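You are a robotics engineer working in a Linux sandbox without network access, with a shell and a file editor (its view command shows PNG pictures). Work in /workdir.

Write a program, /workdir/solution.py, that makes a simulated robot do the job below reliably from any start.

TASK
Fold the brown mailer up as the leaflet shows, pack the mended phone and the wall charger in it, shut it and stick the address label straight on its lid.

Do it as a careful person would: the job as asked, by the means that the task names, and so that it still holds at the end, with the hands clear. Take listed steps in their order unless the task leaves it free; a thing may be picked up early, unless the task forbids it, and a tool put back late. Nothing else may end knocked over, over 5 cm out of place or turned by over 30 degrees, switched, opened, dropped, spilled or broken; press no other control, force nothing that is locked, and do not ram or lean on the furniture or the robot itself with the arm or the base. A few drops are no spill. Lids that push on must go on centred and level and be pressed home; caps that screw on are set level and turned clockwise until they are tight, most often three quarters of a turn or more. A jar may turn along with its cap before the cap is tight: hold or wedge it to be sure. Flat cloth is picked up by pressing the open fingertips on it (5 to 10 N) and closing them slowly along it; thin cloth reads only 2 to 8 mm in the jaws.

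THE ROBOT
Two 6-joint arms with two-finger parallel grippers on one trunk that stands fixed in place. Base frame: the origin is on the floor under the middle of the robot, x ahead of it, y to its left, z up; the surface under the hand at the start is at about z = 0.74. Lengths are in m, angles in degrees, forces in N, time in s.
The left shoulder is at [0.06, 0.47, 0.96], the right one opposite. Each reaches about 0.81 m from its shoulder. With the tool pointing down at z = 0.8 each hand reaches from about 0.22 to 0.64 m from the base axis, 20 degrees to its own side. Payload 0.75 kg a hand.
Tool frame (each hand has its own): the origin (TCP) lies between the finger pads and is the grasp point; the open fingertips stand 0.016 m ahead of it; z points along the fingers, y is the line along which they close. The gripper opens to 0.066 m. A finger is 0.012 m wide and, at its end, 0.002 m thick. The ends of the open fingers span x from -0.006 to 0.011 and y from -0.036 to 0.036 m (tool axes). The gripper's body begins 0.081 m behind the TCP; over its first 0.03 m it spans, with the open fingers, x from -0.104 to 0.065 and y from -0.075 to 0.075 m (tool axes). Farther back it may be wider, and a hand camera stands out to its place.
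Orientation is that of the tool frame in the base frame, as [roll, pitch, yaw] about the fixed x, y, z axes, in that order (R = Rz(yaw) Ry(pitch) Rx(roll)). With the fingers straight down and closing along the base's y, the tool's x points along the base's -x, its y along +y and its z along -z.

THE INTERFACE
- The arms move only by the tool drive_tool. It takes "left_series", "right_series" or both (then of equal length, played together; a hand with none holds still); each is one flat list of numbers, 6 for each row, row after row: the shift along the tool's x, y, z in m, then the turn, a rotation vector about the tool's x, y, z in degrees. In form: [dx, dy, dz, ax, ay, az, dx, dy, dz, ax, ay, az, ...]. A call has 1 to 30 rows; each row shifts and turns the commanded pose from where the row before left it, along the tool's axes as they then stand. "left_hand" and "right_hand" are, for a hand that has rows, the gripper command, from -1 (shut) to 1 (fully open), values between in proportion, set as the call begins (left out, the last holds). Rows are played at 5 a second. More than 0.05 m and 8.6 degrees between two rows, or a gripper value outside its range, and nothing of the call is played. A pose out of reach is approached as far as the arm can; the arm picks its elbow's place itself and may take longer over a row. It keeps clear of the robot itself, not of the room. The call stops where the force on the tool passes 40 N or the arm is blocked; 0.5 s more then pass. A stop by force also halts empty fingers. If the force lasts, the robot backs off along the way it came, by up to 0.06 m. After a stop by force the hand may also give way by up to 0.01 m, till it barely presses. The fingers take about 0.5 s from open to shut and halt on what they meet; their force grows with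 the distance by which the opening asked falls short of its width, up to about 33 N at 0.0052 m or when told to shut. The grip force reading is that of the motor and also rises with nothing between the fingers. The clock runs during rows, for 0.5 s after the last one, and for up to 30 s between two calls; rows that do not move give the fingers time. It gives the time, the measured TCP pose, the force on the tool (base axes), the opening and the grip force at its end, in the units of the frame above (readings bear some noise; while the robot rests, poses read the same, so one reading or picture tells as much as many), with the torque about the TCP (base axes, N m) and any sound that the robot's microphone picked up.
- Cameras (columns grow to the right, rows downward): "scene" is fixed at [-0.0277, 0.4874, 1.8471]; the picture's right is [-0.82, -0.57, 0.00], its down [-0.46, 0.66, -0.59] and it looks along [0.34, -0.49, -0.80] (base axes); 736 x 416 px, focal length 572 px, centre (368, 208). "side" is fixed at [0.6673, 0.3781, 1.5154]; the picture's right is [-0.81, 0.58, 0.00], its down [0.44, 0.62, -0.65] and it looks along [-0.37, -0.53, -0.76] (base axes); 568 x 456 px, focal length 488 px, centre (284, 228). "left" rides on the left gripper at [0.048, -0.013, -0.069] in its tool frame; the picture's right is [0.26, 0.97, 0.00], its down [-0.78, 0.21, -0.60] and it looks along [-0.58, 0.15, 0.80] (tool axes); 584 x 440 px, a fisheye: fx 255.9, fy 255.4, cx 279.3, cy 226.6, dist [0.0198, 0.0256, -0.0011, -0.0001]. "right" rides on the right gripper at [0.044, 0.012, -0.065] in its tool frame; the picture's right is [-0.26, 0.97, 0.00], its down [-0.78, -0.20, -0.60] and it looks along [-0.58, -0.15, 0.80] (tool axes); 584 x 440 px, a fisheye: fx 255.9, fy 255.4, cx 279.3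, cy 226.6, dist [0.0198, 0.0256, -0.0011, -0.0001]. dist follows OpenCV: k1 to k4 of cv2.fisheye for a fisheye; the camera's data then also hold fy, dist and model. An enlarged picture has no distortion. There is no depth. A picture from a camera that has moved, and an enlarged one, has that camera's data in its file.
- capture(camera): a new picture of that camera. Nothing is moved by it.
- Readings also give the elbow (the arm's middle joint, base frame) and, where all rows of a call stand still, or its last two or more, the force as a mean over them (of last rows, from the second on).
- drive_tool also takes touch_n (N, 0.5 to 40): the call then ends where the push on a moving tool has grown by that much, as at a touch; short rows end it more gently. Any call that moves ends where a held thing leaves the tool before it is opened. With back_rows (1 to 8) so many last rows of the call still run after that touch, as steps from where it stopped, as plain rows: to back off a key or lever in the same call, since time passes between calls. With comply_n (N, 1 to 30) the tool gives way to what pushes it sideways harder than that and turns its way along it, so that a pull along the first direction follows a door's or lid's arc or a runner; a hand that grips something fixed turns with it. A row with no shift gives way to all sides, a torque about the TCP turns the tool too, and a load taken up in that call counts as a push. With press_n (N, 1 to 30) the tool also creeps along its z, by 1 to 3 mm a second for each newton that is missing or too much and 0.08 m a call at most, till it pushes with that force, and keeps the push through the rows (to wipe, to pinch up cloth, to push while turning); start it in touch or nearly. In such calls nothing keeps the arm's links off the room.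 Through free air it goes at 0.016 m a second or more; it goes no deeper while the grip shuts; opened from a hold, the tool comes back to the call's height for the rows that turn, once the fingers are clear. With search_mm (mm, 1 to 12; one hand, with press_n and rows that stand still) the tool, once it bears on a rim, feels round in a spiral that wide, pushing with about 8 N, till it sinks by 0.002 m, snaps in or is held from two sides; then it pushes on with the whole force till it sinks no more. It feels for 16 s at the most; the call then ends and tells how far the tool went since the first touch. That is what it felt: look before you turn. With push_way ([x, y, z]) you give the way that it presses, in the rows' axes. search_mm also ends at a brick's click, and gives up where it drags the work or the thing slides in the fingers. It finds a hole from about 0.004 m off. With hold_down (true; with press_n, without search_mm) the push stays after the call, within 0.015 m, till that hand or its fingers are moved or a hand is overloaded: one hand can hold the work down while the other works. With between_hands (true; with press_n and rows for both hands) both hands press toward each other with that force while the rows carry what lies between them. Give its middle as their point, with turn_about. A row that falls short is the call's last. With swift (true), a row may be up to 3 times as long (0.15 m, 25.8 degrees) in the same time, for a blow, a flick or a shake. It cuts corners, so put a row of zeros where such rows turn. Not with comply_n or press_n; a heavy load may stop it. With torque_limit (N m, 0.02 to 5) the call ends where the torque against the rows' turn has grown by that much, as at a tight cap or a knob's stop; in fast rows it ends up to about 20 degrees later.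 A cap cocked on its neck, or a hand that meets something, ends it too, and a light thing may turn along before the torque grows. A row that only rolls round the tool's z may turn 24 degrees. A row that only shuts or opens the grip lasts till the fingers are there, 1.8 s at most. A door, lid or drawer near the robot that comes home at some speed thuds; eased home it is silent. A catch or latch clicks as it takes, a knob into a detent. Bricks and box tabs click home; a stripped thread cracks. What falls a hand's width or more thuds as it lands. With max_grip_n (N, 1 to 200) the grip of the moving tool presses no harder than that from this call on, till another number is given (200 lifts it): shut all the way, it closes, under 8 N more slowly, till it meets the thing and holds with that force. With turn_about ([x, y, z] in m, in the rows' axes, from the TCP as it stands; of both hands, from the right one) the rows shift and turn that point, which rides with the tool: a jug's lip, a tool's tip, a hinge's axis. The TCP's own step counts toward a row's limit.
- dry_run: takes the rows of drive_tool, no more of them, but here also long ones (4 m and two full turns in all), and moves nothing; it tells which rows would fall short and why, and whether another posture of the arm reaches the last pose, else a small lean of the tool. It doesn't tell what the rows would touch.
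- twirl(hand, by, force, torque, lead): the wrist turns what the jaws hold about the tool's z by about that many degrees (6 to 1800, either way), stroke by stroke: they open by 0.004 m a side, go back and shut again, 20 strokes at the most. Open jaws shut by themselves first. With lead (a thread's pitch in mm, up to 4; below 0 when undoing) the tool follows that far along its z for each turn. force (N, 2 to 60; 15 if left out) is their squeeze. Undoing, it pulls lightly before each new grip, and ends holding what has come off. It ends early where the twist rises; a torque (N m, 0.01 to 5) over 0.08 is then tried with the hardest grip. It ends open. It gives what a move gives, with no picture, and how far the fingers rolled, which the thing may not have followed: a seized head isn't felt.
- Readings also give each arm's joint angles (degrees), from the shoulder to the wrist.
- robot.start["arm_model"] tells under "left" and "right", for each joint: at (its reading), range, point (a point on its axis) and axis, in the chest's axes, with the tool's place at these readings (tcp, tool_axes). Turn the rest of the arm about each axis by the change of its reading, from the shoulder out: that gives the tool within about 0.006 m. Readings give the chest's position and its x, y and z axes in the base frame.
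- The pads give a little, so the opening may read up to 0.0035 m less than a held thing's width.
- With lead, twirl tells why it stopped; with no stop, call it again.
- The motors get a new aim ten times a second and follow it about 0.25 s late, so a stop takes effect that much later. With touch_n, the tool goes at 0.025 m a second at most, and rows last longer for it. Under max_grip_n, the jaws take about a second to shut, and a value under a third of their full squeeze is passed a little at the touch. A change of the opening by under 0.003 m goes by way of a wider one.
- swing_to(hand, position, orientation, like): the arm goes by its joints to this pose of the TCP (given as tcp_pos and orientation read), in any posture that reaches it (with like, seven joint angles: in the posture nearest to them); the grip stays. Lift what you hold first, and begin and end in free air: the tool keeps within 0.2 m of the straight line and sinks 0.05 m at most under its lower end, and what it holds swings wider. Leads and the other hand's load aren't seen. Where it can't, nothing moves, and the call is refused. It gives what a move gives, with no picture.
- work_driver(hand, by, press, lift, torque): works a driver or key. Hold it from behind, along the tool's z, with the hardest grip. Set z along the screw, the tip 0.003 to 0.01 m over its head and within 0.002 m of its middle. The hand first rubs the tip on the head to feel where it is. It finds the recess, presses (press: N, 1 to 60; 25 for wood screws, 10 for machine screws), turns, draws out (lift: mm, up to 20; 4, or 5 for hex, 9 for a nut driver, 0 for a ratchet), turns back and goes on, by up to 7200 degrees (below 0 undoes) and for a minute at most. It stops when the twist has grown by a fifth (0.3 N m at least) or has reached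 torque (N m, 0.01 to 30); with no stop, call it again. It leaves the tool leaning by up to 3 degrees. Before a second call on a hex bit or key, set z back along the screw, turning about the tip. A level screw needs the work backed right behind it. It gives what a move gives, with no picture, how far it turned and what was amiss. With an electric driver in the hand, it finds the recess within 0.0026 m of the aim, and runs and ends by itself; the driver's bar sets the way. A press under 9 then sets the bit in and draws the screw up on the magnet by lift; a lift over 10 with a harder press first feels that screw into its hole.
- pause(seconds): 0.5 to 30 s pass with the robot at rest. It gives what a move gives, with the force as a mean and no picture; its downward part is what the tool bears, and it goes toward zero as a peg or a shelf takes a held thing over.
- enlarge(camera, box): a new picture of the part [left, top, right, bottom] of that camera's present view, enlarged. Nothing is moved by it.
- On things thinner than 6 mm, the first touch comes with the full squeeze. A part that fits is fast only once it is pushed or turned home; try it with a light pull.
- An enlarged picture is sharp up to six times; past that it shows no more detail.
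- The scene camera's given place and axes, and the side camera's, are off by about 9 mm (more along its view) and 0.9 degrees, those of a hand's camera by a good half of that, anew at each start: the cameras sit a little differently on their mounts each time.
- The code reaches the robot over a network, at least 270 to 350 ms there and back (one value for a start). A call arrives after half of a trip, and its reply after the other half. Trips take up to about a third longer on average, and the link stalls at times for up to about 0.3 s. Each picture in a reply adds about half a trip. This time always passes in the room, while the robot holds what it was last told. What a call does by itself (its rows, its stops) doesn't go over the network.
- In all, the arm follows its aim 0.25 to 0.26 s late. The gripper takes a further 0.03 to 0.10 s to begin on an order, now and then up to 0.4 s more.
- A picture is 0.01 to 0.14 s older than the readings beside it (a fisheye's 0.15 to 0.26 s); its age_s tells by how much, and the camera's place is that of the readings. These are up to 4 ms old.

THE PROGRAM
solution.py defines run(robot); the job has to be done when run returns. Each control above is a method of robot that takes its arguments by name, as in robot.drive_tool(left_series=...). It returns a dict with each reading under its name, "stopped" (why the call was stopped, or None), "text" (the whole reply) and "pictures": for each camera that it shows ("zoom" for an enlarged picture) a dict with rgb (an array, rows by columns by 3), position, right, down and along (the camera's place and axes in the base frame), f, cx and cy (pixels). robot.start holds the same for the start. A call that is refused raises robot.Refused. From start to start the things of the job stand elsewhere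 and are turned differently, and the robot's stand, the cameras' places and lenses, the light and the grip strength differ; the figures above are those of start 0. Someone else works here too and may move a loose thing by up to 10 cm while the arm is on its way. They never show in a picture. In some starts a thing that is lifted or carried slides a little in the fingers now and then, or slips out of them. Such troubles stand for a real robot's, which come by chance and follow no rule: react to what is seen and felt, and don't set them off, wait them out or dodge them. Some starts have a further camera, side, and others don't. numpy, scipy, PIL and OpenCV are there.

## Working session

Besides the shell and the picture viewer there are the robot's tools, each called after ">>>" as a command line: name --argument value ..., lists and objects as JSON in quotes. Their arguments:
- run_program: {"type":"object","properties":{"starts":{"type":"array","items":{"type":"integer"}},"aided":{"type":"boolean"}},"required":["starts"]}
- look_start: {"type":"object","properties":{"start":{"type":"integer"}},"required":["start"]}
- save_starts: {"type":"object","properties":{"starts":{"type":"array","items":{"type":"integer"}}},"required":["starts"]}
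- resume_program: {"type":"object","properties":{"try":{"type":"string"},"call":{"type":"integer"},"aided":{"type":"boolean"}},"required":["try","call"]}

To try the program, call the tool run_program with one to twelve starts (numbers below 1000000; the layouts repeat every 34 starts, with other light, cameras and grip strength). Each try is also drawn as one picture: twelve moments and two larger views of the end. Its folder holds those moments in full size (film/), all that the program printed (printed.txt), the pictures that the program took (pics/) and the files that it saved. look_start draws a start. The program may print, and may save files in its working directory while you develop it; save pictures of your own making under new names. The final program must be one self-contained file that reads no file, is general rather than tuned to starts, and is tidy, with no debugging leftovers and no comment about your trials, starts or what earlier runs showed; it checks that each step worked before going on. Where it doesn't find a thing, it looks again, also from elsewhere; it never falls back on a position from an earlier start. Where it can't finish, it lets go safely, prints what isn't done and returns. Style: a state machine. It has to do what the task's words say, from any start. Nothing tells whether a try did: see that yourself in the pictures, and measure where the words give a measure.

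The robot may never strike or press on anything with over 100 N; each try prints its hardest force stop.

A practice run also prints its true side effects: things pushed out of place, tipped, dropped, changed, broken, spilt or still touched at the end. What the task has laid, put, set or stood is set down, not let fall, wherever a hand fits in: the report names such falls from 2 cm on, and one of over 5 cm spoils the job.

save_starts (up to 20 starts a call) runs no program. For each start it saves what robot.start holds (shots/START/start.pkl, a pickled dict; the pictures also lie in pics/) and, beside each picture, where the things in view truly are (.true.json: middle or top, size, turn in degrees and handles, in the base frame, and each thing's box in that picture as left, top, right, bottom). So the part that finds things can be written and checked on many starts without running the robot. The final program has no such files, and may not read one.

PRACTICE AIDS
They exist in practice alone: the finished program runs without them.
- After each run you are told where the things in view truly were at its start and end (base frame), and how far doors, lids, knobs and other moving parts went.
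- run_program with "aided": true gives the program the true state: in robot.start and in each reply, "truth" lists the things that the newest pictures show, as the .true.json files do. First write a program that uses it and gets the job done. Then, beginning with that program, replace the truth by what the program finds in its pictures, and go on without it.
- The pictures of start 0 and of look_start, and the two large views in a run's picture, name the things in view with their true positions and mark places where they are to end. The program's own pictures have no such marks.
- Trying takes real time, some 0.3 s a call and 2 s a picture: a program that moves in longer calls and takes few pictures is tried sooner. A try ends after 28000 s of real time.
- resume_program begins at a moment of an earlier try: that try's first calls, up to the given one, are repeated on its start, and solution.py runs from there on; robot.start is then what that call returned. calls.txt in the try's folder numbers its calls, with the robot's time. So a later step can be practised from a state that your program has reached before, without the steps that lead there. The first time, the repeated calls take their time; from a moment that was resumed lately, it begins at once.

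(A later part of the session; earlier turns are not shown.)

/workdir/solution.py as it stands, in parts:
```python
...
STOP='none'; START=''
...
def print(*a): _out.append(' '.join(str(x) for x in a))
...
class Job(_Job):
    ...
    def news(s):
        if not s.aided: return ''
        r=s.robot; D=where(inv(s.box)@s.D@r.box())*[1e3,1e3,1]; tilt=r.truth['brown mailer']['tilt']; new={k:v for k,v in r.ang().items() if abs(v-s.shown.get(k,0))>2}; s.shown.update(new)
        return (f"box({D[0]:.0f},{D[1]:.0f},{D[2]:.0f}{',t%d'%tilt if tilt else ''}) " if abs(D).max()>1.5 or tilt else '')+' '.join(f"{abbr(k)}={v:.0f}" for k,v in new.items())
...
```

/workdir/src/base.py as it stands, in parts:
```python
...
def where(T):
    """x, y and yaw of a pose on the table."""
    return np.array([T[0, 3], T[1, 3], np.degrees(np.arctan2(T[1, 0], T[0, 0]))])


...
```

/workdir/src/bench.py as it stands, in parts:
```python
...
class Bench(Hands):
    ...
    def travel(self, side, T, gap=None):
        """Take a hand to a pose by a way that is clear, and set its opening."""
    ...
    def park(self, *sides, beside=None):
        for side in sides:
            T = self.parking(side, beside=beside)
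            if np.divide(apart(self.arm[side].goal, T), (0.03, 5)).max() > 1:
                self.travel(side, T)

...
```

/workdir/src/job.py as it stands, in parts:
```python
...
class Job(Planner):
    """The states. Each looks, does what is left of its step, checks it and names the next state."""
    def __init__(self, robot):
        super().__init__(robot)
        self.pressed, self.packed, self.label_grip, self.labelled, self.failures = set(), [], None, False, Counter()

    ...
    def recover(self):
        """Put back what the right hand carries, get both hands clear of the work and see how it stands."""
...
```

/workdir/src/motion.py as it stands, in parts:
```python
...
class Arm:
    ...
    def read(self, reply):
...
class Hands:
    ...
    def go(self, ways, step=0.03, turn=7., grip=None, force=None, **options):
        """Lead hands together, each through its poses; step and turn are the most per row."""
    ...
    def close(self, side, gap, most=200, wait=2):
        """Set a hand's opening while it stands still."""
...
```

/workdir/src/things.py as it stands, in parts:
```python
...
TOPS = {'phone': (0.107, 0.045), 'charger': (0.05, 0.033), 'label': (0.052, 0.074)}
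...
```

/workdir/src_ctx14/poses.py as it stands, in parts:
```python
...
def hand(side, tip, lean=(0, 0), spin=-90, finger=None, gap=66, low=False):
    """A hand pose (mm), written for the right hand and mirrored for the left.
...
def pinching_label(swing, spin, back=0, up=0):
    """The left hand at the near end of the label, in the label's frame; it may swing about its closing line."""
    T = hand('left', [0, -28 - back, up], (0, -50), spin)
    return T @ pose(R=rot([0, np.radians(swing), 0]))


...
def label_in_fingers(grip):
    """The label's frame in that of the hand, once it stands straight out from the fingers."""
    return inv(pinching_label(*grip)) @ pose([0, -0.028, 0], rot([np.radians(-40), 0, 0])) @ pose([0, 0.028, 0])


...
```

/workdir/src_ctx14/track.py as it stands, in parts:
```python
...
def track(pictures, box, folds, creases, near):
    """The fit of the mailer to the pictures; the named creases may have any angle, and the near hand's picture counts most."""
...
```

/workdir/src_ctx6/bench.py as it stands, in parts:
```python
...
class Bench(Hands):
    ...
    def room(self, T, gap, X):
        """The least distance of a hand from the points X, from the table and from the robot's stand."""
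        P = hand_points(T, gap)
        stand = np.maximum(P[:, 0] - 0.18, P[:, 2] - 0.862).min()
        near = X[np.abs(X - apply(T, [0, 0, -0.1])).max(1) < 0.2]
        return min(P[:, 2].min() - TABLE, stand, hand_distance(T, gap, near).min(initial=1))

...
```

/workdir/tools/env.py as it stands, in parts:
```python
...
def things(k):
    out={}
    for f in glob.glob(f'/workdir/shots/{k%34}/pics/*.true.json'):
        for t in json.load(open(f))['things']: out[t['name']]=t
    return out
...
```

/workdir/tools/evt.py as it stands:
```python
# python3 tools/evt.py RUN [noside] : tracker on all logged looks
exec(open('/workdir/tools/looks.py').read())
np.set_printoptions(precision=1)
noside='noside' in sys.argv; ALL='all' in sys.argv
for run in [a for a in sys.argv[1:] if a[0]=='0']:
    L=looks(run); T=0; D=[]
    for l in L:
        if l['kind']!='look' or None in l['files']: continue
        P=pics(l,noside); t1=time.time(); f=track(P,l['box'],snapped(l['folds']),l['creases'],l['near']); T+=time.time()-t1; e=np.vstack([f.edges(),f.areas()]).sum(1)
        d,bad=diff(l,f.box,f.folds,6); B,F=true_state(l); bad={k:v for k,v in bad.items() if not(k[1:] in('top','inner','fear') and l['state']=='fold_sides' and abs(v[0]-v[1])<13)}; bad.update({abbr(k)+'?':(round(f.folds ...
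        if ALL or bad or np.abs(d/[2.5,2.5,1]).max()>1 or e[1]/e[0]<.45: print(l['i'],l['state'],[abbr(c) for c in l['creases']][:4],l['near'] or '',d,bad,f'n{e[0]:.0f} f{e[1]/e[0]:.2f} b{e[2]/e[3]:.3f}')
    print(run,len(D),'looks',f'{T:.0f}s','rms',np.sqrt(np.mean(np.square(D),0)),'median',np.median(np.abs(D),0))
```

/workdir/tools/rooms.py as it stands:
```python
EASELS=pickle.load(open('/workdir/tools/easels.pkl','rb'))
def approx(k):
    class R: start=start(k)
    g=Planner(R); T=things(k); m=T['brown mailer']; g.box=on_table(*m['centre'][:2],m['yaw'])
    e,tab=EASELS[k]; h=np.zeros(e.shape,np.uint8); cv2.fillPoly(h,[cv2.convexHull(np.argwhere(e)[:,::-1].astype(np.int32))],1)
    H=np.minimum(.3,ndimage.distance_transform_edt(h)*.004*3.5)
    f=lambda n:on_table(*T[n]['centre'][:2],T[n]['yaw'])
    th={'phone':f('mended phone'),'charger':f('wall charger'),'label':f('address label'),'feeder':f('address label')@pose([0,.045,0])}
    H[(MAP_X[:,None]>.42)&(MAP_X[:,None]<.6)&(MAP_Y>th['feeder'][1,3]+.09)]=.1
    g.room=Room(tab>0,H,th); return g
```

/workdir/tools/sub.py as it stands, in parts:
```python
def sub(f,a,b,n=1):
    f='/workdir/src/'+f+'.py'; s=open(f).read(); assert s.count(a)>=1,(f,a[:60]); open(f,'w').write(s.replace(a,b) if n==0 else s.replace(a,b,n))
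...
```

```bash
cd /workdir; sed -n 311,620p src/job.py; cat src/dev5.py src/eyes5.py src/run5.py
```

```text
        for a in (max(start, 65), 92):
            self.work(side, [on_side(side, x) for x in np.linspace(start, a, 4)], (-0.7 * sind(a), 0, 0.7 * cosd(a)), step=0.015)
            self.follow()
            start = a
        self.st('up')  #dev
        self.folds[f'{side} outer'] = 88
        self.look(near=side)
        self.work(side, [astride_side(side, 88, 100, 15, 0)])
        self.settle(side, within=0.002, tries=2)

    def roll_side(self, side, stages):
        """One finger keeps the outer wall up while the other turns the inner wall down and closes it against the ears."""
        at = lambda *args: astride_side(side, *args)
        gently = {'max_grip_n': 25, 'sliding': True}
        for u, z, lean, gap, force in stages:
            self.work(side, [at(u, z, lean, gap)], (0, 0, -force), gap / 1000, step=0.008, **gently)
            if z in (62,59,50,11): self.st('roll',side)  #dev
        self.work(side, [at(90 - gap, z, 0, gap) for gap, z in ((26, 11), (20, 13), (14, 15), (9, 17))], (0, 0, 1), 0,
                  step=0.004, wait=3, **gently)
        self.st('closed', side)  #dev
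        self.work(side, [at(81, 12, 0, 9)], (0, 0, -7), step=0.003, sliding=True)
        self.st('down', side)  #dev
        self.close(side, 0.0085, wait=3)
        self.st('eased', side)  #dev
        self.relax(side)
        self.close(side, 0.03)
        self.st('open', side)  #dev
        self.work(side, [at(69, 95, 0, 30)])
        self.folds.update({f'{side} {part}': a for part, a in zip(ROLLED, (90, 78, 102, 90, 90))})
        self.expect(80, f'{side} outer')

    def fold_wings(self):
        """Push each wing of the lid in past square."""
        for side, grip in (('left', (45, 25)), ('right', (20, 12))):
            wing = f'{side} wing'
            if self.folds[wing] > 84:
                continue
            self.look('lid', wing)
            start, at = self.folds[wing], partial(on_wing, side, self.folds['lid'])
            near = at(start, 34)
            self.steady(side, [(side, T, 0) for T in (backed(near, 50), near, at(70), at(172))], *grip)
            self.travel(side, self.box @ backed(near, 50), 0)
            self.work(side, [near], step=0.015)
            self.settle(side, within=0.002)
            self.sweep(side, at, lambda a: (-sind(a), -cosd(a), 0), [start] + [a for a in (20, 45, 70, 100, 130, 160, 172) if a > start], 1.6, 3.5)
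            self.work(side, [at(a) for a in (150, 130, 110, 95, 85)] + [backed(at(85), 60)], (0, 0, 0), step=0.012)
            self.folds[wing] = 94
            self.expect(84, wing)
        return 'fold_tuck'

    def fold_tuck(self):
        """Crease the tuck flap and lean the lid back, out of the way of the packing."""
        side = 'right'
        at = lambda lid, tuck: pinching_tuck(side, self.folds['back'], lid, tuck)
        self.look('lid', 'tuck')
        start = np.array([self.folds['lid'], self.folds['tuck']])
        self.steady(side, [(side, T, OPEN) for T in (backed(at(*start), 40), at(-46, 62), at(-92, 125))], 20, 12)
        self.travel(side, self.box @ backed(at(*start), 40), OPEN)
        self.work(side, [at(*start)], step=0.015)
        self.settle(side, within=0.002)
        if self.close(side, 0, wait=4) < 0.0008:
            raise Trouble('the tuck flap is not between the fingers')
        there_and_back = [*np.linspace(start, (-92, 125), 9)[1:], (-72, 98), (-52, 72)]
        self.work(side, [at(*folds) for folds in there_and_back], step=0.015, sliding=True)
        self.close(side, 0.04)
        self.go({side: backed(self.arm[side].goal, 50)})
        self.folds.update(lid=-48, tuck=66)
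        self.park(side)
        self.look('lid', 'tuck', closely=True)
        if self.folds['lid'] > -35 or self.folds['tuck'] < 50:
            raise Trouble('the lid does not stay back')
        return 'pack'

    def pack(self):
        """Lay the phone on the floor of the box and the charger on the phone."""
        for name, floor in zip(GOODS, (CARD, CARD + SIZES['phone'][2])):
            if name in self.packed:
                continue
            self.look()
            if self.failures['pack'] and apart(self.room.things[name], self.box)[0] < 0.12 and self.lies_in_box(name, floor, PLAIN):
                continue
            self.find(name)
            grips = self.grips(name) or self.grips(name, mailer=False)
            if not grips:
                self.let_go()
                self.fetch(name)
            (lean, frame), spot = next(iter(grips.items())), pose([0, 0.003, floor])
            ways = {k: [('right', spot @ turn @ gripping(lean, z), 0.056) for z in (6, 90)] for k, turn in enumerate(HALF_TURNS)}
            turn = self.make_room(ways, off=[frame @ gripping(lean, z) for z in (5, 50)])
            self.let_go()
            if lean not in self.grips(name):
                self.fetch(name)
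            self.pick(name, lean)
            self.go({'right': raised(self.arm['right'].goal, 30)}, step=0.015)
            self.look()
            self.put(name, self.box @ spot @ HALF_TURNS[turn] @ gripping(lean, 6), 85 - floor * 1000)
            if not self.lies_in_box(name, floor, 0.6 * PLAIN):
                raise Trouble(f'the {name} is not in the box')
        self.park('right')
        return 'shut'

    def lies_in_box(self, name, floor, least):
        """Whether a thing is seen so plainly in the box, on its floor or at this height; it then counts as packed."""
        cells = apply(inv(self.box), grid(MAP_X, MAP_Y, [TABLE]))
        allowed = (np.abs(cells[:, :2]) < [0.06, 0.036]).all(1).reshape(len(MAP_X), -1)
        middle = top_points('phone', raised(self.box, 1000 * floor))
        pictures = self.pictures_past(middle)
        for again in (False, True):
            if again:
                pictures += self.peek(middle)
            T, plain = plainest(seek(pictures, name, allowed, height) for height in {CARD, floor})
            self.found(name, pictures, T, plain, 'packed')  #dev
            if plain > least:
                self.packed.append(name)
                self.room.things.pop(name)
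                return True
        return False

    def shut(self):
        """Swing the lid over and steer the tuck flap in behind the front wall, while the other hand steadies the box."""
        side, other = 'right', 'left'
        self.look('lid', 'tuck')
        lid, stages = self.folds['lid'], list(TUCKING)
        if lid < 85:
            first = behind_lid(side, lid, 16, 0, 22) if lid < 20 else astride_lid(side, lid, self.folds['tuck'], 30, 38)[0]
            poses = [backed(first, 60), first, behind_lid(side, *TILTING[-1]), astride_lid(side, *TUCKING[3])[0], on_lid(side, 91, -9)]
            self.make_room({side: [(other, steadying(other, 60), 0.06)] + [(side, T, OPEN) for T in poses]})
            self.let_go()
            self.press(8, (other, steadying(other, 61.5), 0.06))
            self.travel(side, self.box @ poses[0], OPEN)
            self.work(side, [first], step=0.015)
            self.settle(side, within=0.003)
            if lid < 20:
                self.work(side, [behind_lid(side, *p) for p in [(lid, 16, 0), *TILTING] if p[0] >= lid], (0, -0.7, 0), step=0.015)
            else:
                stages = [(max(lid, p[0]), *p[1:]) for p in TUCKING[1:]]
            forward = 0.3
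            for stage in stages + stages[-1:] * 3:
                T, gap = astride_lid(side, *stage)
                self.work(side, [T], (0, -forward, -np.interp(stage[0], [28, 66], [0.7, 2.8])), gap, step=0.01, max_grip_n=12, sliding=True, wait=1)
                lag = self.grasp(side)[1][1, 3] - T[1, 3]
                forward = np.clip(forward + 70 * (lag - 0.002) * (stage[0] > 45), 0.3, 4)
                self.st(f'lid {stage[0]} F{forward:.1f}', side)  #dev
                if stage == stages[-1] and lag < 0.005:
                    break
            if lag > 0.012:
                raise Trouble('the lid does not go down')
            self.work(side, [on_lid(side, 82)], gap=OPEN, sliding=True)
            self.work(side, [on_lid(side, 91)], (0, 0, -7), step=0.004, sliding=True, wait=1)
            self.work(side, [on_lid(side, 91, -9)], turn=4)
            self.work(side, [on_lid(side, 91, -9, 54)], gap=0.048, max_grip_n=5, wait=5, sliding=True)
            self.close(side, OPEN)
            self.lift_off(*SIDES)
            self.folds.update(lid=91, tuck=88, back=89, front=89)
            self.park(*BOTH)
            self.expect(85, 'lid')
        return 'press_label' if self.labelled else 'take_label'

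    def labelling(self, grip):
        """What the hands need at the lid, with the label in this grip."""
        return ([('right', T, 0.034) for T in (WATCHING, on_label(), dabbing(-30), dabbing(30))]
                + [('left', laying(grip, *p), 0.008) for p in ((43, 30), (25,), (8,), (8, 0, 22))])

    def take_label(self):
        """Take the label into the left hand."""
        if not self.arm['left'].load:
            self.look('lid')
            if self.folds['lid'] < 80:
                return 'shut'
            self.peel_label()
        self.park('left')
        frame = top_of('label', self.room.things['label'])
        pictures = self.pictures_of(apply(frame, BORDERS['label'][0]))
        self.found('label', pictures, *fit_face(pictures, 'label', frame), 'feeder')  #dev
        if fit_face(pictures, 'label', frame)[1] > max(PLAIN, self.label_in_hand(pictures)[1]):
            self.close('left', 0.024)
            raise Trouble('the label has stayed on its feeder')
        self.room.things.pop('label')
        return 'lay_label'

    def peel_label(self):
        """Pinch the label's free end and draw it up off its feeder."""
        frame = top_of('label', self.find('label'))
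        taking = lambda grip: [('left', pinching_label(*grip, back, up), 0.024) for back, up in ((0, 0), (26, 0), (20, 60))]
        margins = {grip: self.hand_margin([frame], taking(grip), but=['label'])[0] for grip in LABEL_GRIPS}
        least = min(0.004, max(margins.values()))
        grip = self.label_grip = self.make_room({grip: self.labelling(grip) for grip, margin in margins.items() if margin >= least})
        at = lambda back, up=0: frame @ pinching_label(*grip, back, up)
        self.travel('left', at(32, 35), 0.024)
        self.settle('left', within=0.002)
        before, frame = frame, top_of('label', self.find('label'))
        if np.divide(apart(before, frame), (0.015, 10)).max() > 1:
            raise Trouble('the label has been moved')
        self.go({'left': at(24)})
        self.settle('left')
        self.go({'left': at(0)}, step=0.008)
        self.settle('left')
        self.close('left', 0, wait=4)
        self.st('pinched', 'left')  #dev
        self.arm['left'].load = label_in_fingers(grip), np.array([*TOPS['label'], 0.002])
        self.go({'left': [at(2, 8), at(6, 25)]}, step=0.005, sliding=True)
        self.go({'left': at(20, 70)}, step=0.01, sliding=True)

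    def label_in_hand(self, pictures):
        """How far the label lies, along its face, from where the fingers should hold it; and its contrast."""
        due = self.arm['left'].T @ label_in_fingers(self.label_grip)
        T, plain = fit_face(pictures, 'label', due, np.vstack([SLIDES, DROOP]))
        self.found('label', pictures, T, plain, 'inhand', due)  #dev
        x, y, yaw = where(inv(due) @ T)
        return pose([x, y, 0], rot([0, 0, np.radians(yaw)])), plain

    def lay_label(self):
        """Lay the label on the lid from its far end on, and press that end down before letting go."""
        grip = self.label_grip
        if self.labelled:
            return 'press_label'
        self.look()
        self.make_room({grip: self.labelling(grip)})
        self.travel('right', self.box @ WATCHING, 0)
        self.reach('left', laying(grip, 43, 30), 0)
        self.work('left', [laying(grip, 43, 10)], step=0.01, sliding=True)
        self.settle('left')
        off, plain = self.label_in_hand(self.pictures_of(apply(self.box @ LABEL_SPOT, BORDERS['label'][0])))
        if plain < 0.6 * PLAIN:
            raise Trouble('the label is not seen in the fingers')
        askew = np.divide(apart(off, np.eye(4)), (0.004, 3)).max() > 1
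        fix = label_in_fingers(grip) @ inv(label_in_fingers(grip) @ off) if askew else np.eye(4)
        at = lambda *args: laying(grip, *args) @ fix
        self.work('left', [at(43, 8)], step=0.005, turn=3, sliding=True)
        self.settle('left')
        self.st('over')  #dev
        self.labelled, self.arm['left'].load = True, None
        self.work('left', [at(a) for a in (43, 35, 27, 20, 14)] + [at(8, 0, -1)], step=0.005, sliding=True)
        self.work('right', [on_label(z=19), on_label(z=5)])
        self.work('right', [on_label(z=-1)], step=0.003)
        self.bear_down(5, 'right')
        self.close('left', 0.008)
        self.work('left', [at(8, 0, 20)], step=0.004, sliding=True)
        self.work('left', [at(8, 50, 30)], sliding=True)
        self.park('left')
        self.lift_off('right')
        return 'press_label'

    def press_label(self):
        """Press the label on all over, from its far end to its near end, and see that all is as it should be."""
        self.reach('right', dabbing(30, 20), 0.034)
        for v, gap in ((30, 0.034), (10, 0.034), (-10, 0.034), (-30, 0.034), (-30, 0), (-5, 0)):
            self.work('right', [dabbing(v, 10)], (0, 0, 0), gap)
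            self.work('right', [dabbing(v, 3), dabbing(v, -1)], step=0.004)
            self.bear_down(5, 'right')
            self.work('right', [dabbing(v, 10)], (0, 0, 0), step=0.006)
        self.park(*BOTH)
        self.look('lid', closely=True)
        if self.folds['lid'] < 80:
            return 'shut'
        due = self.box @ LABEL_SPOT
        pictures = self.pictures_of(apply(due, BORDERS['label'][0]))
        T, plain = fit_face(pictures, 'label', due)
        self.found('label', pictures, T, plain, 'stuck', due)  #dev
        if plain < PLAIN:
            raise Trouble('the label is not seen on the lid')
        if apart(T, due)[1] > 6:
            print(f'The label sits {apart(T, due)[1]:.0f} degrees askew.')
        return 'done'

    def recover(self):
        """Put back what the right hand carries, get both hands clear of the work and see how it stands."""
        self.holder = None
        self.relax(*SIDES)
        self.put_back()
        for side, arm in self.arm.items():
            if arm.squeeze > 3 and not arm.load:
                self.close(side, min(OPEN, arm.gap + (0.02 if arm.gap > 0.0008 else 0.008)))
            if arm.T[2, 3] < TABLE + 0.14:
                self.back_off(side)
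        if self.room:
            with suppress(Trouble):
                self.look(*CREASES)
        self.park(*SIDES)
        if self.room:
            self.look(*CREASES)


def run(robot):
    job, state = Job(robot), 'survey'
    failures = job.failures
    while state != 'done':
        try:
            state, job.spoilt = getattr(job, state)(), []
        except Again:
            failures[state] += 0.5
        except (Trouble, robot.Refused) as trouble:
            print(f'{state}: {trouble}')
            failures[state] += 0.4 if isinstance(trouble, Slipped) else 1
            job.spoilt.append(where(job.box))
            for _ in range(3):
                try:
                    job.recover()
                    break
                except (Trouble, robot.Refused) as more:
                    print(f'getting clear: {more}')
        if failures[state] > 6 - 2.5 * (STOP != "done"):  #dev
            return  #dev
        if failures[state] > 6:
            print(f'The job is not done: it stops at the step {state}.')
            return

import pickle,zlib,time,traceback,sys
np.set_printoptions(precision=1,suppress=True,linewidth=170)
_out=[]; _print=print
def print(*a): _out.append(' '.join(str(x) for x in a))
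SHORT={'back wall':'back','front wall':'front','tuck flap':'tuck','lid':'lid'}
for _n in SIDES: SHORT.update({_n+' '+a:_n+' '+b for a,b in (('outer wall','outer'),('wall top','top'),('inner wall','inner'),('front ear','front ear'),('back ear','back ear'),('lid wing','wing'))})
LONG={'phone':'mended phone','charger':'wall charger','label':'address label'}
def abbr(k): return k.replace('left ','L').replace('right ','R').replace('front ear','fear').replace('back ear','bear')
class Spy:
    def __init__(s,robot):
        s.r=robot; s.start=robot.start; s.Refused=robot.Refused; s.truth={}; s.when={}; s.n=0; s.t=0; s.note(robot.start); s.snaps={}; s.looks=[]; s.log=[]
        if 'arm_model' not in s.start: s.start={**s.start,**pickle.loads(zlib.decompress(RESUME[2]))}
    def note(s,r):
        for t in r.get('truth') or []: n=t['name'].replace('brown mailer ',''); s.truth[n]=t; s.when[n]=s.n
        if 't' in r: s.t=r['t']
        for k in r:
            if 'sound' in k or 'heard' in k: print(f'  #{s.n} SOUND',r[k])
        if r.get('stopped'): print(f'  #{s.n} STOP',r['stopped'][:90])
    def __getattr__(s,n):
        def f(**k):
            r=getattr(s.r,n)(**k); s.n+=1; s.note(r); s.log.append((s.n,n,k,{a:b for a,b in r.items() if a not in('pictures','text','truth')})); return r
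        return f
    def ang(s,since=-1): return {SHORT[k]:v['now'] for k,v in s.truth.items() if k in SHORT and s.when[k]>=since}
    def box(s):
        m=s.truth['brown mailer']; A=[];Bp=[]; last=max(s.when[n] for n in s.truth if n in SHORT or n=='brown mailer')
        for n,t in s.truth.items():
            if s.when[n]<last: continue
            sg=-1 if 'left' in n else 1; n=n.replace('left ','').replace('right ','')
            c={'outer wall':(88.3,0),'back wall':(0,51.5),'front wall':(0,-51.5)}.get(n)
            if c: A.append((sg*c[0]/1000,(51.5-(51.5-c[1])*cosd(m['tilt']))/1000)); Bp.append(t['pivot'][:2])
            if n=='brown mailer': A.append((0,.0515*(1-cosd(m['tilt'])))); Bp.append(t['centre'][:2])
        if len(A)<3: return on_table(*m['centre'][:2],m['yaw'])
        A=np.array(A)@[1,1j];Bp=np.array(Bp)@[1,1j]; a=np.angle(np.sum((Bp-Bp.mean())*np.conj(A-A.mean()))); t=Bp.mean()-A.mean()*np.exp(1j*a)
        return on_table(t.real,t.imag,np.degrees(a))
    def thing(s,n): t=s.truth[LONG[n]]; return on_table(*t['centre'][:2],t['yaw'])
_Job=Job
class Job(_Job):
    def __init__(s,robot):
        _Job.__init__(s,robot); s.D=np.eye(4); s.shown={}; s.now='survey'
        if RESUME:
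            d=pickle.loads(zlib.decompress(RESUME[1])); robot.n=RESUME[0]; robot.truth=d.pop('truth'); robot.when=dict.fromkeys(robot.truth,0); robot.note(robot.start)
            for h,a in d.pop('arms').items(): s.arm[h].__dict__.update(a)
            things=d.pop('things'); s.__dict__.update(d); s.room=Room(*s.relief); s.room.things=things
        s.aided=bool(robot.truth)
    def snap(s):
        if s.room: s.robot.snaps[s.robot.n]=zlib.compress(pickle.dumps({**{k:v for k,v in s.__dict__.items() if k not in ('arm','robot','room','cameras')},'truth':s.robot.truth,'things':s.room.things,
            'arms':{h:{k:v for k,v in a.__dict__.items() if k!='chain'} for h,a in s.arm.items()}}))
    def picture(s,name,data):
        p=_Job.picture(s,name,data); p.n=s.robot.n;  p.meta={k:v for k,v in data.items() if k!='rgb'}; return p
    def keep(s,kind,P,**k):
        r=s.robot; t={'box':s.D@r.box(),'folds':r.ang(),'fresh':list(r.ang(P[0].n)),'things':{n:r.truth.get(l) for n,l in LONG.items()},'D':s.D,'tilt':r.truth['brown mailer']['tilt']} if s.aided else None
        r.looks.append(dict(kind=kind,state=s.now,pics=[(p.n,p.name,p.q,p.T,np.float32(p.balls),p.meta) for p in P],box=s.box,folds=dict(s.folds),truth=t,holder=s.holder,
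            things=dict(s.room.things) if s.room else {},hands={h:(a.T,a.gap) for h,a in s.arm.items()},**k))
    def calibrate(s,P):
        n=_Job.calibrate(s,P)
        if s.aided: s.D=s.box@inv(s.robot.box())
        print('cal',n,s.trusted,(where(s.box)-where(inv(s.D)@s.box))*[1e3,1e3,1]); s.keep('cal',P); return n
    def st(s,tag='',*hs):
        o=''; r=s.robot; s.snap()
        for h in hs or SIDES:
            a=s.arm[h]; g=(inv(s.box)@a.goal)[:3,3]*1000; p=(inv(s.box)@a.T)[:3,3]*1000
            o+=f" {h[0]} {p[0]:.0f},{p[1]:.0f},{p[2]:.0f} e({p[0]-g[0]:.0f},{p[1]-g[1]:.0f},{p[2]-g[2]:.0f}) g{a.gap*1000:.1f}/{a.squeeze:.0f}"
        print(f" #{r.n} {abbr(tag)}{o}",s.news())
    def news(s):
        if not s.aided: return ''
        r=s.robot; D=where(inv(s.box)@s.D@r.box())*[1e3,1e3,1]; tilt=r.truth['brown mailer']['tilt']; new={k:v for k,v in r.ang().items() if abs(v-s.shown.get(k,0))>2}; s.shown.update(new)
        return (f"box({D[0]:.0f},{D[1]:.0f},{D[2]:.0f}{',t%d'%tilt if tilt else ''}) " if abs(D).max()>1.5 or tilt else '')+' '.join(f"{abbr(k)}={v:.0f}" for k,v in new.items())
    def looked(s,P,fit,creases,near):
        s.keep('look',P,creases=creases,near=near,fit=(fit.box,fit.folds)); r=s.robot; b=fit.borne_out(); o=''
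        mv=where(inv(s.box)@fit.box)*[1e3,1e3,1]
        if np.abs(mv/[4,4,2]).max()>1: o+=f' mv({mv[0]:.0f},{mv[1]:.0f},{mv[2]:.0f})'
        o+=''.join(f" {abbr(k)}>{v:.0f}"+(f'/{fit.borne_out(k):.1f}' if k in creases and len(creases)<9 else '') for k,v in fit.folds.items() if abs(v-s.folds[k])>6 or k in creases and len(creases)<9)
        if s.aided:
            d=where(inv(s.D@r.box())@fit.box)*[1e3,1e3,1]; bad={abbr(k):(round(fit.folds[k]),round(v)) for k,v in r.ang(P[0].n).items() if abs(fit.folds[k]-v)>(13 if k.split()[-1] in('top','inner') else 7)}
            if np.abs(d/[3,3,1.3]).max()>1: o+=f' OFF({d[0]:.0f},{d[1]:.0f},{d[2]:.1f})'
            if bad: o+=f' BAD{bad}'
        if o or b<.5: print(f'  #{r.n} look{len(r.looks)-1} b{b:.2f}'+o)
    def found(s,name,P,T,plain,kind='find',due=None):
        s.keep(kind,P,name=name,T=T,due=due); o=''
        if due is not None: d=deviation(due,T); o+=f' due{np.r_[d[:3]*1000,np.degrees(d[3:])]}'
        if s.aided and LONG[name] in s.robot.truth:
            t=s.robot.truth[LONG[name]]; d=apply(inv(T)@s.D,t['centre'])*1000; o+=f" err({d[0]:.0f},{d[1]:.0f},{d[2]:.0f},{(t['yaw']-where(inv(s.D)@T)[2]+90)%180-90:.1f})"
            if kind in('stuck','packed'): o+=f" inbox{apply(inv(s.robot.box()),t['centre'])*1000} {t['yaw']-where(s.robot.box())[2]:.1f} t{t['tilt']}"
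        print(f'  #{s.robot.n} {kind}{len(s.robot.looks)-1} {name} {where(T)*[1e3,1e3,1]} c{plain:.2f}'+o)
def _wrap(name):
    f=getattr(Job,name)
    def g(s):
        if name!='recover': s.now=name; s.snap(); print(f'== #{s.robot.n} t{s.robot.t:.0f} {name}')
        if name==STOP: raise SystemExit
        try: return f(s)
        except (Trouble,s.robot.Refused) as e: print('  !!',[(x.name,x.lineno) for x in traceback.extract_tb(e.__traceback__)][1:4],s.news()); raise
    setattr(Job,name,g)
for _n in 'survey clear_table crease_front crease_back stand_front stand_back fold_ears fold_sides fold_wings fold_tuck pack shut take_label lay_label press_label recover'.split(): _wrap(_n)
if RESUME: Job.survey=lambda s:START or s.now
_Room=Room.__init__
def _room(s,table,heights,things): _Room(s,table,heights,things); JOBS[-1].relief=table,np.float16(heights),copy.deepcopy(things)
Room.__init__=_room; JOBS=[]; _ji=Job.__init__
def _jinit(s,robot): JOBS.append(s); _ji(s,robot)
Job.__init__=_jinit; _run=run
def run(robot):
    robot=Spy(robot)
    try: _run(robot); print(f'== #{robot.n} t{robot.t:.0f} end',{abbr(k):round(v) for k,v in robot.ang().items()})
    except SystemExit: pass
    except Exception: print([(f.name,f.lineno) for f in traceback.extract_tb(sys.exc_info()[2])][1:],repr(sys.exc_info()[1])[:200])
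    finally:
        keep={k:v for k,v in robot.start.items() if k in('arm_model','chest position')}; keep['pictures']={c:{**v,'rgb':v['rgb']*0} for c,v in JOBS[-1].cameras.items()}
        pickle.dump((robot.log,robot.looks),open('log.pkl','wb')); pickle.dump((robot.snaps,zlib.compress(pickle.dumps(keep))),open('snaps.pkl','wb')); open('out.txt','w').write('\n'.join(_out)+'\n')
```

```bash
cd /workdir; export OMP_NUM_THREADS=1; cat tools/evf.py; (time python3 tools/evf.py 085_start3 085_start6 085_start7 085_start24) 2>&1 | tail -70
```

```text
# evf.py RUN... : the finder on saved looks: contrast at the find, its error, and the best false place
exec(open('/workdir/tools/looks.py').read())
def hide(picture, box, folds, spot):
    return picture.mask_mailer(box,folds,spot)
    for name, T in panel_poses(folds).items():
        if np.prod(apply(inv(box @ T), [picture.T[:3, 3], spot])[:, 2]) < 0:
            cv2.fillPoly(picture.clear, [np.int32(picture.pixels(apply(box @ T, OUTLINES[name])).clip(-999, 2000))], 0)
cells=grid(MAP_X,MAP_Y,[TABLE]); o=[]
for run in sys.argv[1:]:
    L=looks(run); seen=set(); o=[]
    for l in L:
        if l['kind'] not in('find','packed') or l['name']=='label': continue
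        key=(l['name'],l['kind'],l['state'],len(l['pics']))
        if key in seen or len(l['pics'])>5 and l['state']!='survey': continue
        seen.add(key); n=l['name']; t=l['truth']['things'][n]
        if not t: continue
        G=l['truth']['D']@on_table(*t['centre'][:2],t['yaw']); floor=t['centre'][2]-TABLE-SIZES[n][2]/2; floor*=floor>.002
        P=pics(l,'noside' in os.environ); P=[p for p in P]
        for p in P: hide(p,l['box'],l['folds'],G[:3,3]+UP*(floor+SIZES[n][2]))
        if l['kind']=='packed': al=(np.abs(apply(inv(l['box']),cells)[:,:2])<[.06,.036]).all(1).reshape(len(MAP_X),-1)
        else: al=within(G,.2)&(MAP_X[:,None]>.2)&(MAP_X[:,None]<.66)
        T,c=seek(P,n,al,floor); e=apply(inv(T),G[:3,3])*1000; e[0]=abs(e[0])-9*(n=='charger'); a=(where(G)[2]-where(T)[2]+90)%180-90
        f=seek(P,n,al&~within(G,.06),floor)[1] if l['kind']=='find' else seek(P,'charger' if n=='phone' else 'phone',al,.0186)[1]
        o.append(f"{l['i']}{l['kind'][0]}{n[0]}{len(P)} {c:.2f}/{f:.2f}"+(f' E({e[0]:.0f},{e[1]:.0f},{a:.0f})' if np.abs(np.r_[e[:2]/[6,4],a/5]).max()>1 else ''))
    print(run,' | '.join(o),flush=True)
085_start3 2fp28 0.58/0.13 | 3fc28 0.69/0.09 | 69fp4 0.56/0.13 E(1,5,-0) | 104fp3 0.74/0.15 | 107fp4 0.71/0.12 | 109pp4 0.43/0.24 | 111fc3 0.26/0.24 | 113fc4 0.35/0.21 | 114fc5 0.46/0.21
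085_start6 2fp26 0.47/0.10 | 3fc26 0.71/0.17 | 91fp4 0.63/0.20 | 95pp4 0.41/0.22 | 96pp5 0.40/0.17 | 102fp3 0.30/0.14 | 105fp5 0.39/0.14
085_start7 2fp34 0.64/0.12 | 3fc34 0.64/0.09 | 78fp2 0.50/0.23 | 81fp3 0.80/0.12 | 83pp3 0.60/0.11 | 85fc3 0.50/0.14 | 90fc2 0.89/0.05 | 92pc3 0.53/0.22
085_start24 2fp30 0.59/0.13 | 3fc30 0.64/0.08 | 5fp3 0.81/0.23 | 85fp3 0.88/0.15 E(2,4,0) | 89pp3 0.61/0.24 | 91fc4 0.77/0.06 | 93fc3 0.85/0.06 | 96pc3 0.46/0.35

real	2m5.213s
user	1m50.462s
sys	0m3.412s
```

```bash
cd /workdir; export OMP_NUM_THREADS=1; (time python3 tools/evt.py 083_start0 noside) 2>&1 | tail -20
```

```text
21 stand_front ['front']  [-0.3 -0.5 -0.2] {'Lfear': (0, -7)} n872 f0.92 b0.002
41 fold_ears [] right [0.  0.5 0. ] {'back': (67, 78), 'Rwing': (0, -8)} n399 f0.85 b0.007
083_start0 96 looks 99s rms [0.5 0.5 0.2] median [0.4 0.3 0.1]

real	1m57.288s
user	1m50.135s
sys	0m2.337s
```

```bash
cd /workdir; export OMP_NUM_THREADS=1; cat tools/fake.py | head -70; (time HM=.003 timeout 500 python3 tools/fake.py 12 0) 2>&1 | tail -40
```

```text
exec(open('/workdir/tools/env.py').read()); exec(open('/workdir/tools/rooms.py').read())
import traceback
V='-v' in sys.argv
_print=print
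def print(*a):
    if V: _print('   ',*a)
    elif a[0] in('aside',): G.notes.append('aside '+a[1])
    elif a[0]=='route': G.notes.append(f'r{a[1]}/{a[2]}')
    elif a[0]=='room' and 'crease_front' in callers(): G.notes.append(f'{a[1]}{(where(G.box) if a[2] is None else a[2])[2]:.0f}/{a[3]}')
    elif a[0]=='room' and a[3]<4: G.notes.append(f'{G.state}:m{a[3]}')
def callers(): return [f.name for f in traceback.extract_stack()]
def fit_face(P,n,T): return T,.9
class Fake(Job):
    def st(s,*a): pass
    def look(s,*a,**k): s.held=s.grasp(s.holder)[1] if s.holder else None
    def find(s,n,**k): return s.room.things[n]
    def label_in_hand(s,g): return np.eye(4),1
    def pictures_of(s,X): return []
    def found(s,*a): pass
    def lies_in_box(s,n,f,l): s.packed.append(n); s.room.things.pop(n); return True
    def let_go(s):
        if s.holder: s.folds['front']=50 if 'crease_back'==callers()[-3] else 82
        Job.let_go(s)
    def fetch(s,n): s.notes.append('fetch '+n); Job.fetch(s,n)
    def close(s,side,gap,most=200,wait=2):
        c=callers(); a=s.arm[side]; a.grip=gap; a.load=None
        if gap==0: gap=SIZES[s.cur][1] if 'pick' in c else .002
        if 'lever' in c and gap==.042: gap=.0517
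        a.gap=gap; s.rows+=wait+3; return gap
    def pick(s,n,l): s.cur=n; Job.pick(s,n,l)
    def lead(s,aims,grip=None,force=None,free=False,wait=0,sliding=False,**o):
        n=max(map(len,aims.values())); s.rows+=n+wait+4; c=callers()
        for h,g in (grip or {}).items():
            if g!=s.arm[h].grip: s.arm[h].gap=g
            s.arm[h].grip=g
        for h,f in (force or {}).items(): s.arm[h].force=np.array(f,float)
        for i in range(n):
            for h,p in aims.items(): s.arm[h].q=s.arm[h].aim=p[i]
            for h in aims:
                a=s.arm[h]; b=s.arm[OTHER[h]]; P=hand_points(a.T,a.gap); C=hand_points(a.true(a.drive(a.q,a.force)+SAG*a.chain.weight(a.q)),a.gap)
                m={'stand':np.maximum(C[:,0]-.179,C[:,2]-.86).min(),'obst':s.room.clearance(P,['label']*('take_label' in c)+([s.cur] if 'pick' in c else [])+list(GOODS)*('fetch' in c)).min(),
                   'hands':hand_distance(b.T,b.gap,P).min()-float(os.environ.get('HM',.004)),'table':P[56:,2].min()-TABLE-.005,'ease':a.ease(a.T[None])[0]/1000}
                for k,v in m.items():
                    key=f"{s.state}/{[x for x in c if x not in('lead','go','work','callers')][-1]}:{h[0]}:{k}"
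                    if v<-.0015: s.bad[key]=min(s.bad.get(key,0),round(v*1000))
for k in [int(a) for a in sys.argv[1:] if a!='-v']:
    a=approx(k); G=g=Fake(a.robot); g.box,g.room=a.box,a.room; g.rows=0; g.bad={}; g.notes=[]; g.state='clear_table'; t=time.time(); g.cur=''
    for h,arm in g.arm.items(): arm.q=arm.aim=arm.posture(g.parking(h))
    n=0
    while g.state!=os.environ.get('END','done'):
        print(g.state)
        try: g.state=getattr(g,g.state)()
        except Again:
            n+=1
            if n>9: g.notes.append('LOOP'); break
        except Exception as e:
            g.notes.append(f'FAIL {g.state} {[(f.name,f.lineno) for f in traceback.extract_tb(e.__traceback__)][1:]} {e!r}'); break
    _print(k,f'{g.rows/5:.0f}s cpu{time.time()-t:.0f}',g.notes,g.bad,flush=True)
12 774s cpu59 ['right-85/16', 'r12/-2', 'r10/14'] {}
0 787s cpu46 ['right-90/16', 'aside phone', 'r14/-2', 'r11/-2', 'r10/14'] {}

real	1m52.598s
user	1m24.596s
sys	0m26.617s
```

```bash
cd /workdir; export OMP_NUM_THREADS=1; (time timeout 500 python3 /tmp/c1.py 0) 2>&1 | tail -30
```

```text
1 0.53 11 ['scene'] [ 0.2  0.1 -0.2  0.   0.   0. ] [ 0.1  0.   0.1 -0.  -0.   0. ] phone c0.60 e(1,-0,1) h54 charger c0.65 e(-9,0,1) h34 label c0.73 e(-1,0,-1) h129 13 4 10
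7 0.81 11 ['scene'] [ 0.2  0.1 -1.7  0.1  0.1  0.1] [ 0.1 -0.   0.1 -0.   0.   0. ] phone c0.61 e(3,1,-0) h329 charger c0.63 e(6,1,0) h34 label c0.75 e(-3,-1,0) h154 13 3 9
12 0.72 11 ['scene'] [-0.1 -0.  -0.3 -0.   0.  -0. ] [ 0.2  0.   0.2 -0.1  0.   0. ] phone c0.67 e(1,-1,1) h34 charger c0.61 e(10,1,-0) h34 label c0.58 e(-1,1,-0) h329 12 4 9
15 0.77 11 ['scene'] [-0.   0.1 -0.1  0.   0.  -0. ] [-0.  -0.  -0.3 -0.1  0.1  0. ] phone c0.65 e(1,1,-1) h44 charger c0.64 e(9,0,1) h34 label c0.69 e(-2,-1,0) h129 13 4 9

real	1m44.644s
user	1m42.489s
sys	0m1.463s
```

```bash
cd /workdir; cat tools/sub.py; cp -r src src_ctx15; python3 - <<'E'
exec(open('/workdir/tools/sub.py').read())
import re
p='/workdir/src/job.py'; s=open(p).read()
i=s.index('def run(robot):')
s=s[:i].rstrip('\n')+'''

    def give_up(self):
        """Get clear of the work, and lay the label back on its feeder if it is in the hand."""
        self.recover()
        if self.arm['left'].load:
            at = lambda back, up: self.label_home @ pinching_label(*self.label_grip, back, up)
            self.travel('left', at(20, 70))
            self.go({'left': [at(6, 25), at(0, 2)]}, step=0.008, sliding=True)
            self.close('left', 0.024)
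            self.go({'left': [at(24, 2), at(32, 35)]}, step=0.008)
            self.park('left')


def run(robot):
    job, state = Job(robot), 'survey'
    faults = (Trouble, robot.Refused, ValueError, LookupError)

    def attempt(action):
        for _ in range(3):
            try:
                return action()
            except faults as trouble:
                print(f'getting clear: {trouble}')

    for _ in range(70):
        try:
            state, job.spoilt = getattr(job, state)(), []
        except Again:
            job.failures[state] += 0.5
        except faults as trouble:
            print(f'{state}: {trouble}')
            job.failures[state] += 0.4 if isinstance(trouble, Slipped) else 1
            job.spoilt.append(where(job.box))
            attempt(job.recover)
        if state == 'done':
            return print('The job is done.')
        if job.failures[state] > 6 - 2.5 * (STOP != "done"):  #dev
            return  #dev
        if job.failures[state] > 6:
            break
    attempt(job.give_up)
    print(f'The job is not done: it stops at the step {state}.')
'''
s=s.replace("self.pressed, self.packed, self.label_grip, self.labelled, self.failures = set(), [], None, False, Counter()",
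"self.pressed, self.packed, self.failures = set(), [], Counter()\n        self.label_grip, self.label_home, self.labelled = None, None, False")
s=s.replace("        self.arm['left'].load = label_in_fingers(grip), np.array([*TOPS['label'], 0.002])\n","        self.label_home, self.arm['left'].load = frame, (label_in_fingers(grip), np.array([*TOPS['label'], 0.002]))\n")
open(p,'w').write(s)
p='/workdir/src/eyes5.py'; s=open(p).read()
s=s.replace("except (Trouble,s.robot.Refused) as e: print('  !!',[(x.name,x.lineno) for x in traceback.extract_tb(e.__traceback__)][1:4],s.news()); raise","except (Trouble,s.robot.Refused,ValueError,LookupError) as e: print('  !!',type(e).__name__,[(x.name,x.lineno) for x in traceback.extract_tb(e.__traceback__)][1:(4 if isinstance(e,Trouble) else 9)],s.news()); raise")
open(p,'w').write(s)
E
cat > final.sh <<'E'
# tidy single file from the sources
cd /workdir/src; cat head.py base.py motion.py shape.py card.py room.py eyes.py track.py things.py poses.py bench.py sight.py plan.py job.py | grep -v '#dev$' > ../solution.py; cd ..; python3 -m py_compile solution.py
E
cat > src/head.py <<'E'
"""Folds the mailer, packs the phone and the charger in it, shuts it and sticks the address label on its lid.

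The job is a state machine (class Job, function run). Each state looks at the mailer, does what is left of its step, checks
the result in new pictures and names the next state; after trouble the hands get clear and the state begins again.
Below it lie the choice of places to work (Planner), the cameras (Sight), clear ways (Bench) and the soft arms (Hands).
"""
E
sh mk.sh eyes none; grep -n "label_home" solution.py; (sh tools/mon.sh >/dev/null 2>&1 &)
```

```text
def sub(f,a,b,n=1):
    f='/workdir/src/'+f+'.py'; s=open(f).read(); assert s.count(a)>=1,(f,a[:60]); open(f,'w').write(s.replace(a,b) if n==0 else s.replace(a,b,n))
def cut(f,a,b,new):
    f='/workdir/src/'+f+'.py'; s=open(f).read(); i=s.index(a); j=s.index(b,i); open(f,'w').write(s[:i]+new+s[j:])
1984:        self.label_grip, self.label_home, self.labelled = None, None, False
2478:        self.label_home, self.arm['left'].load = frame, (label_in_fingers(grip), np.array([*TOPS['label'], 0.002]))
2565:            at = lambda back, up: self.label_home @ pinching_label(*self.label_grip, back, up)
```

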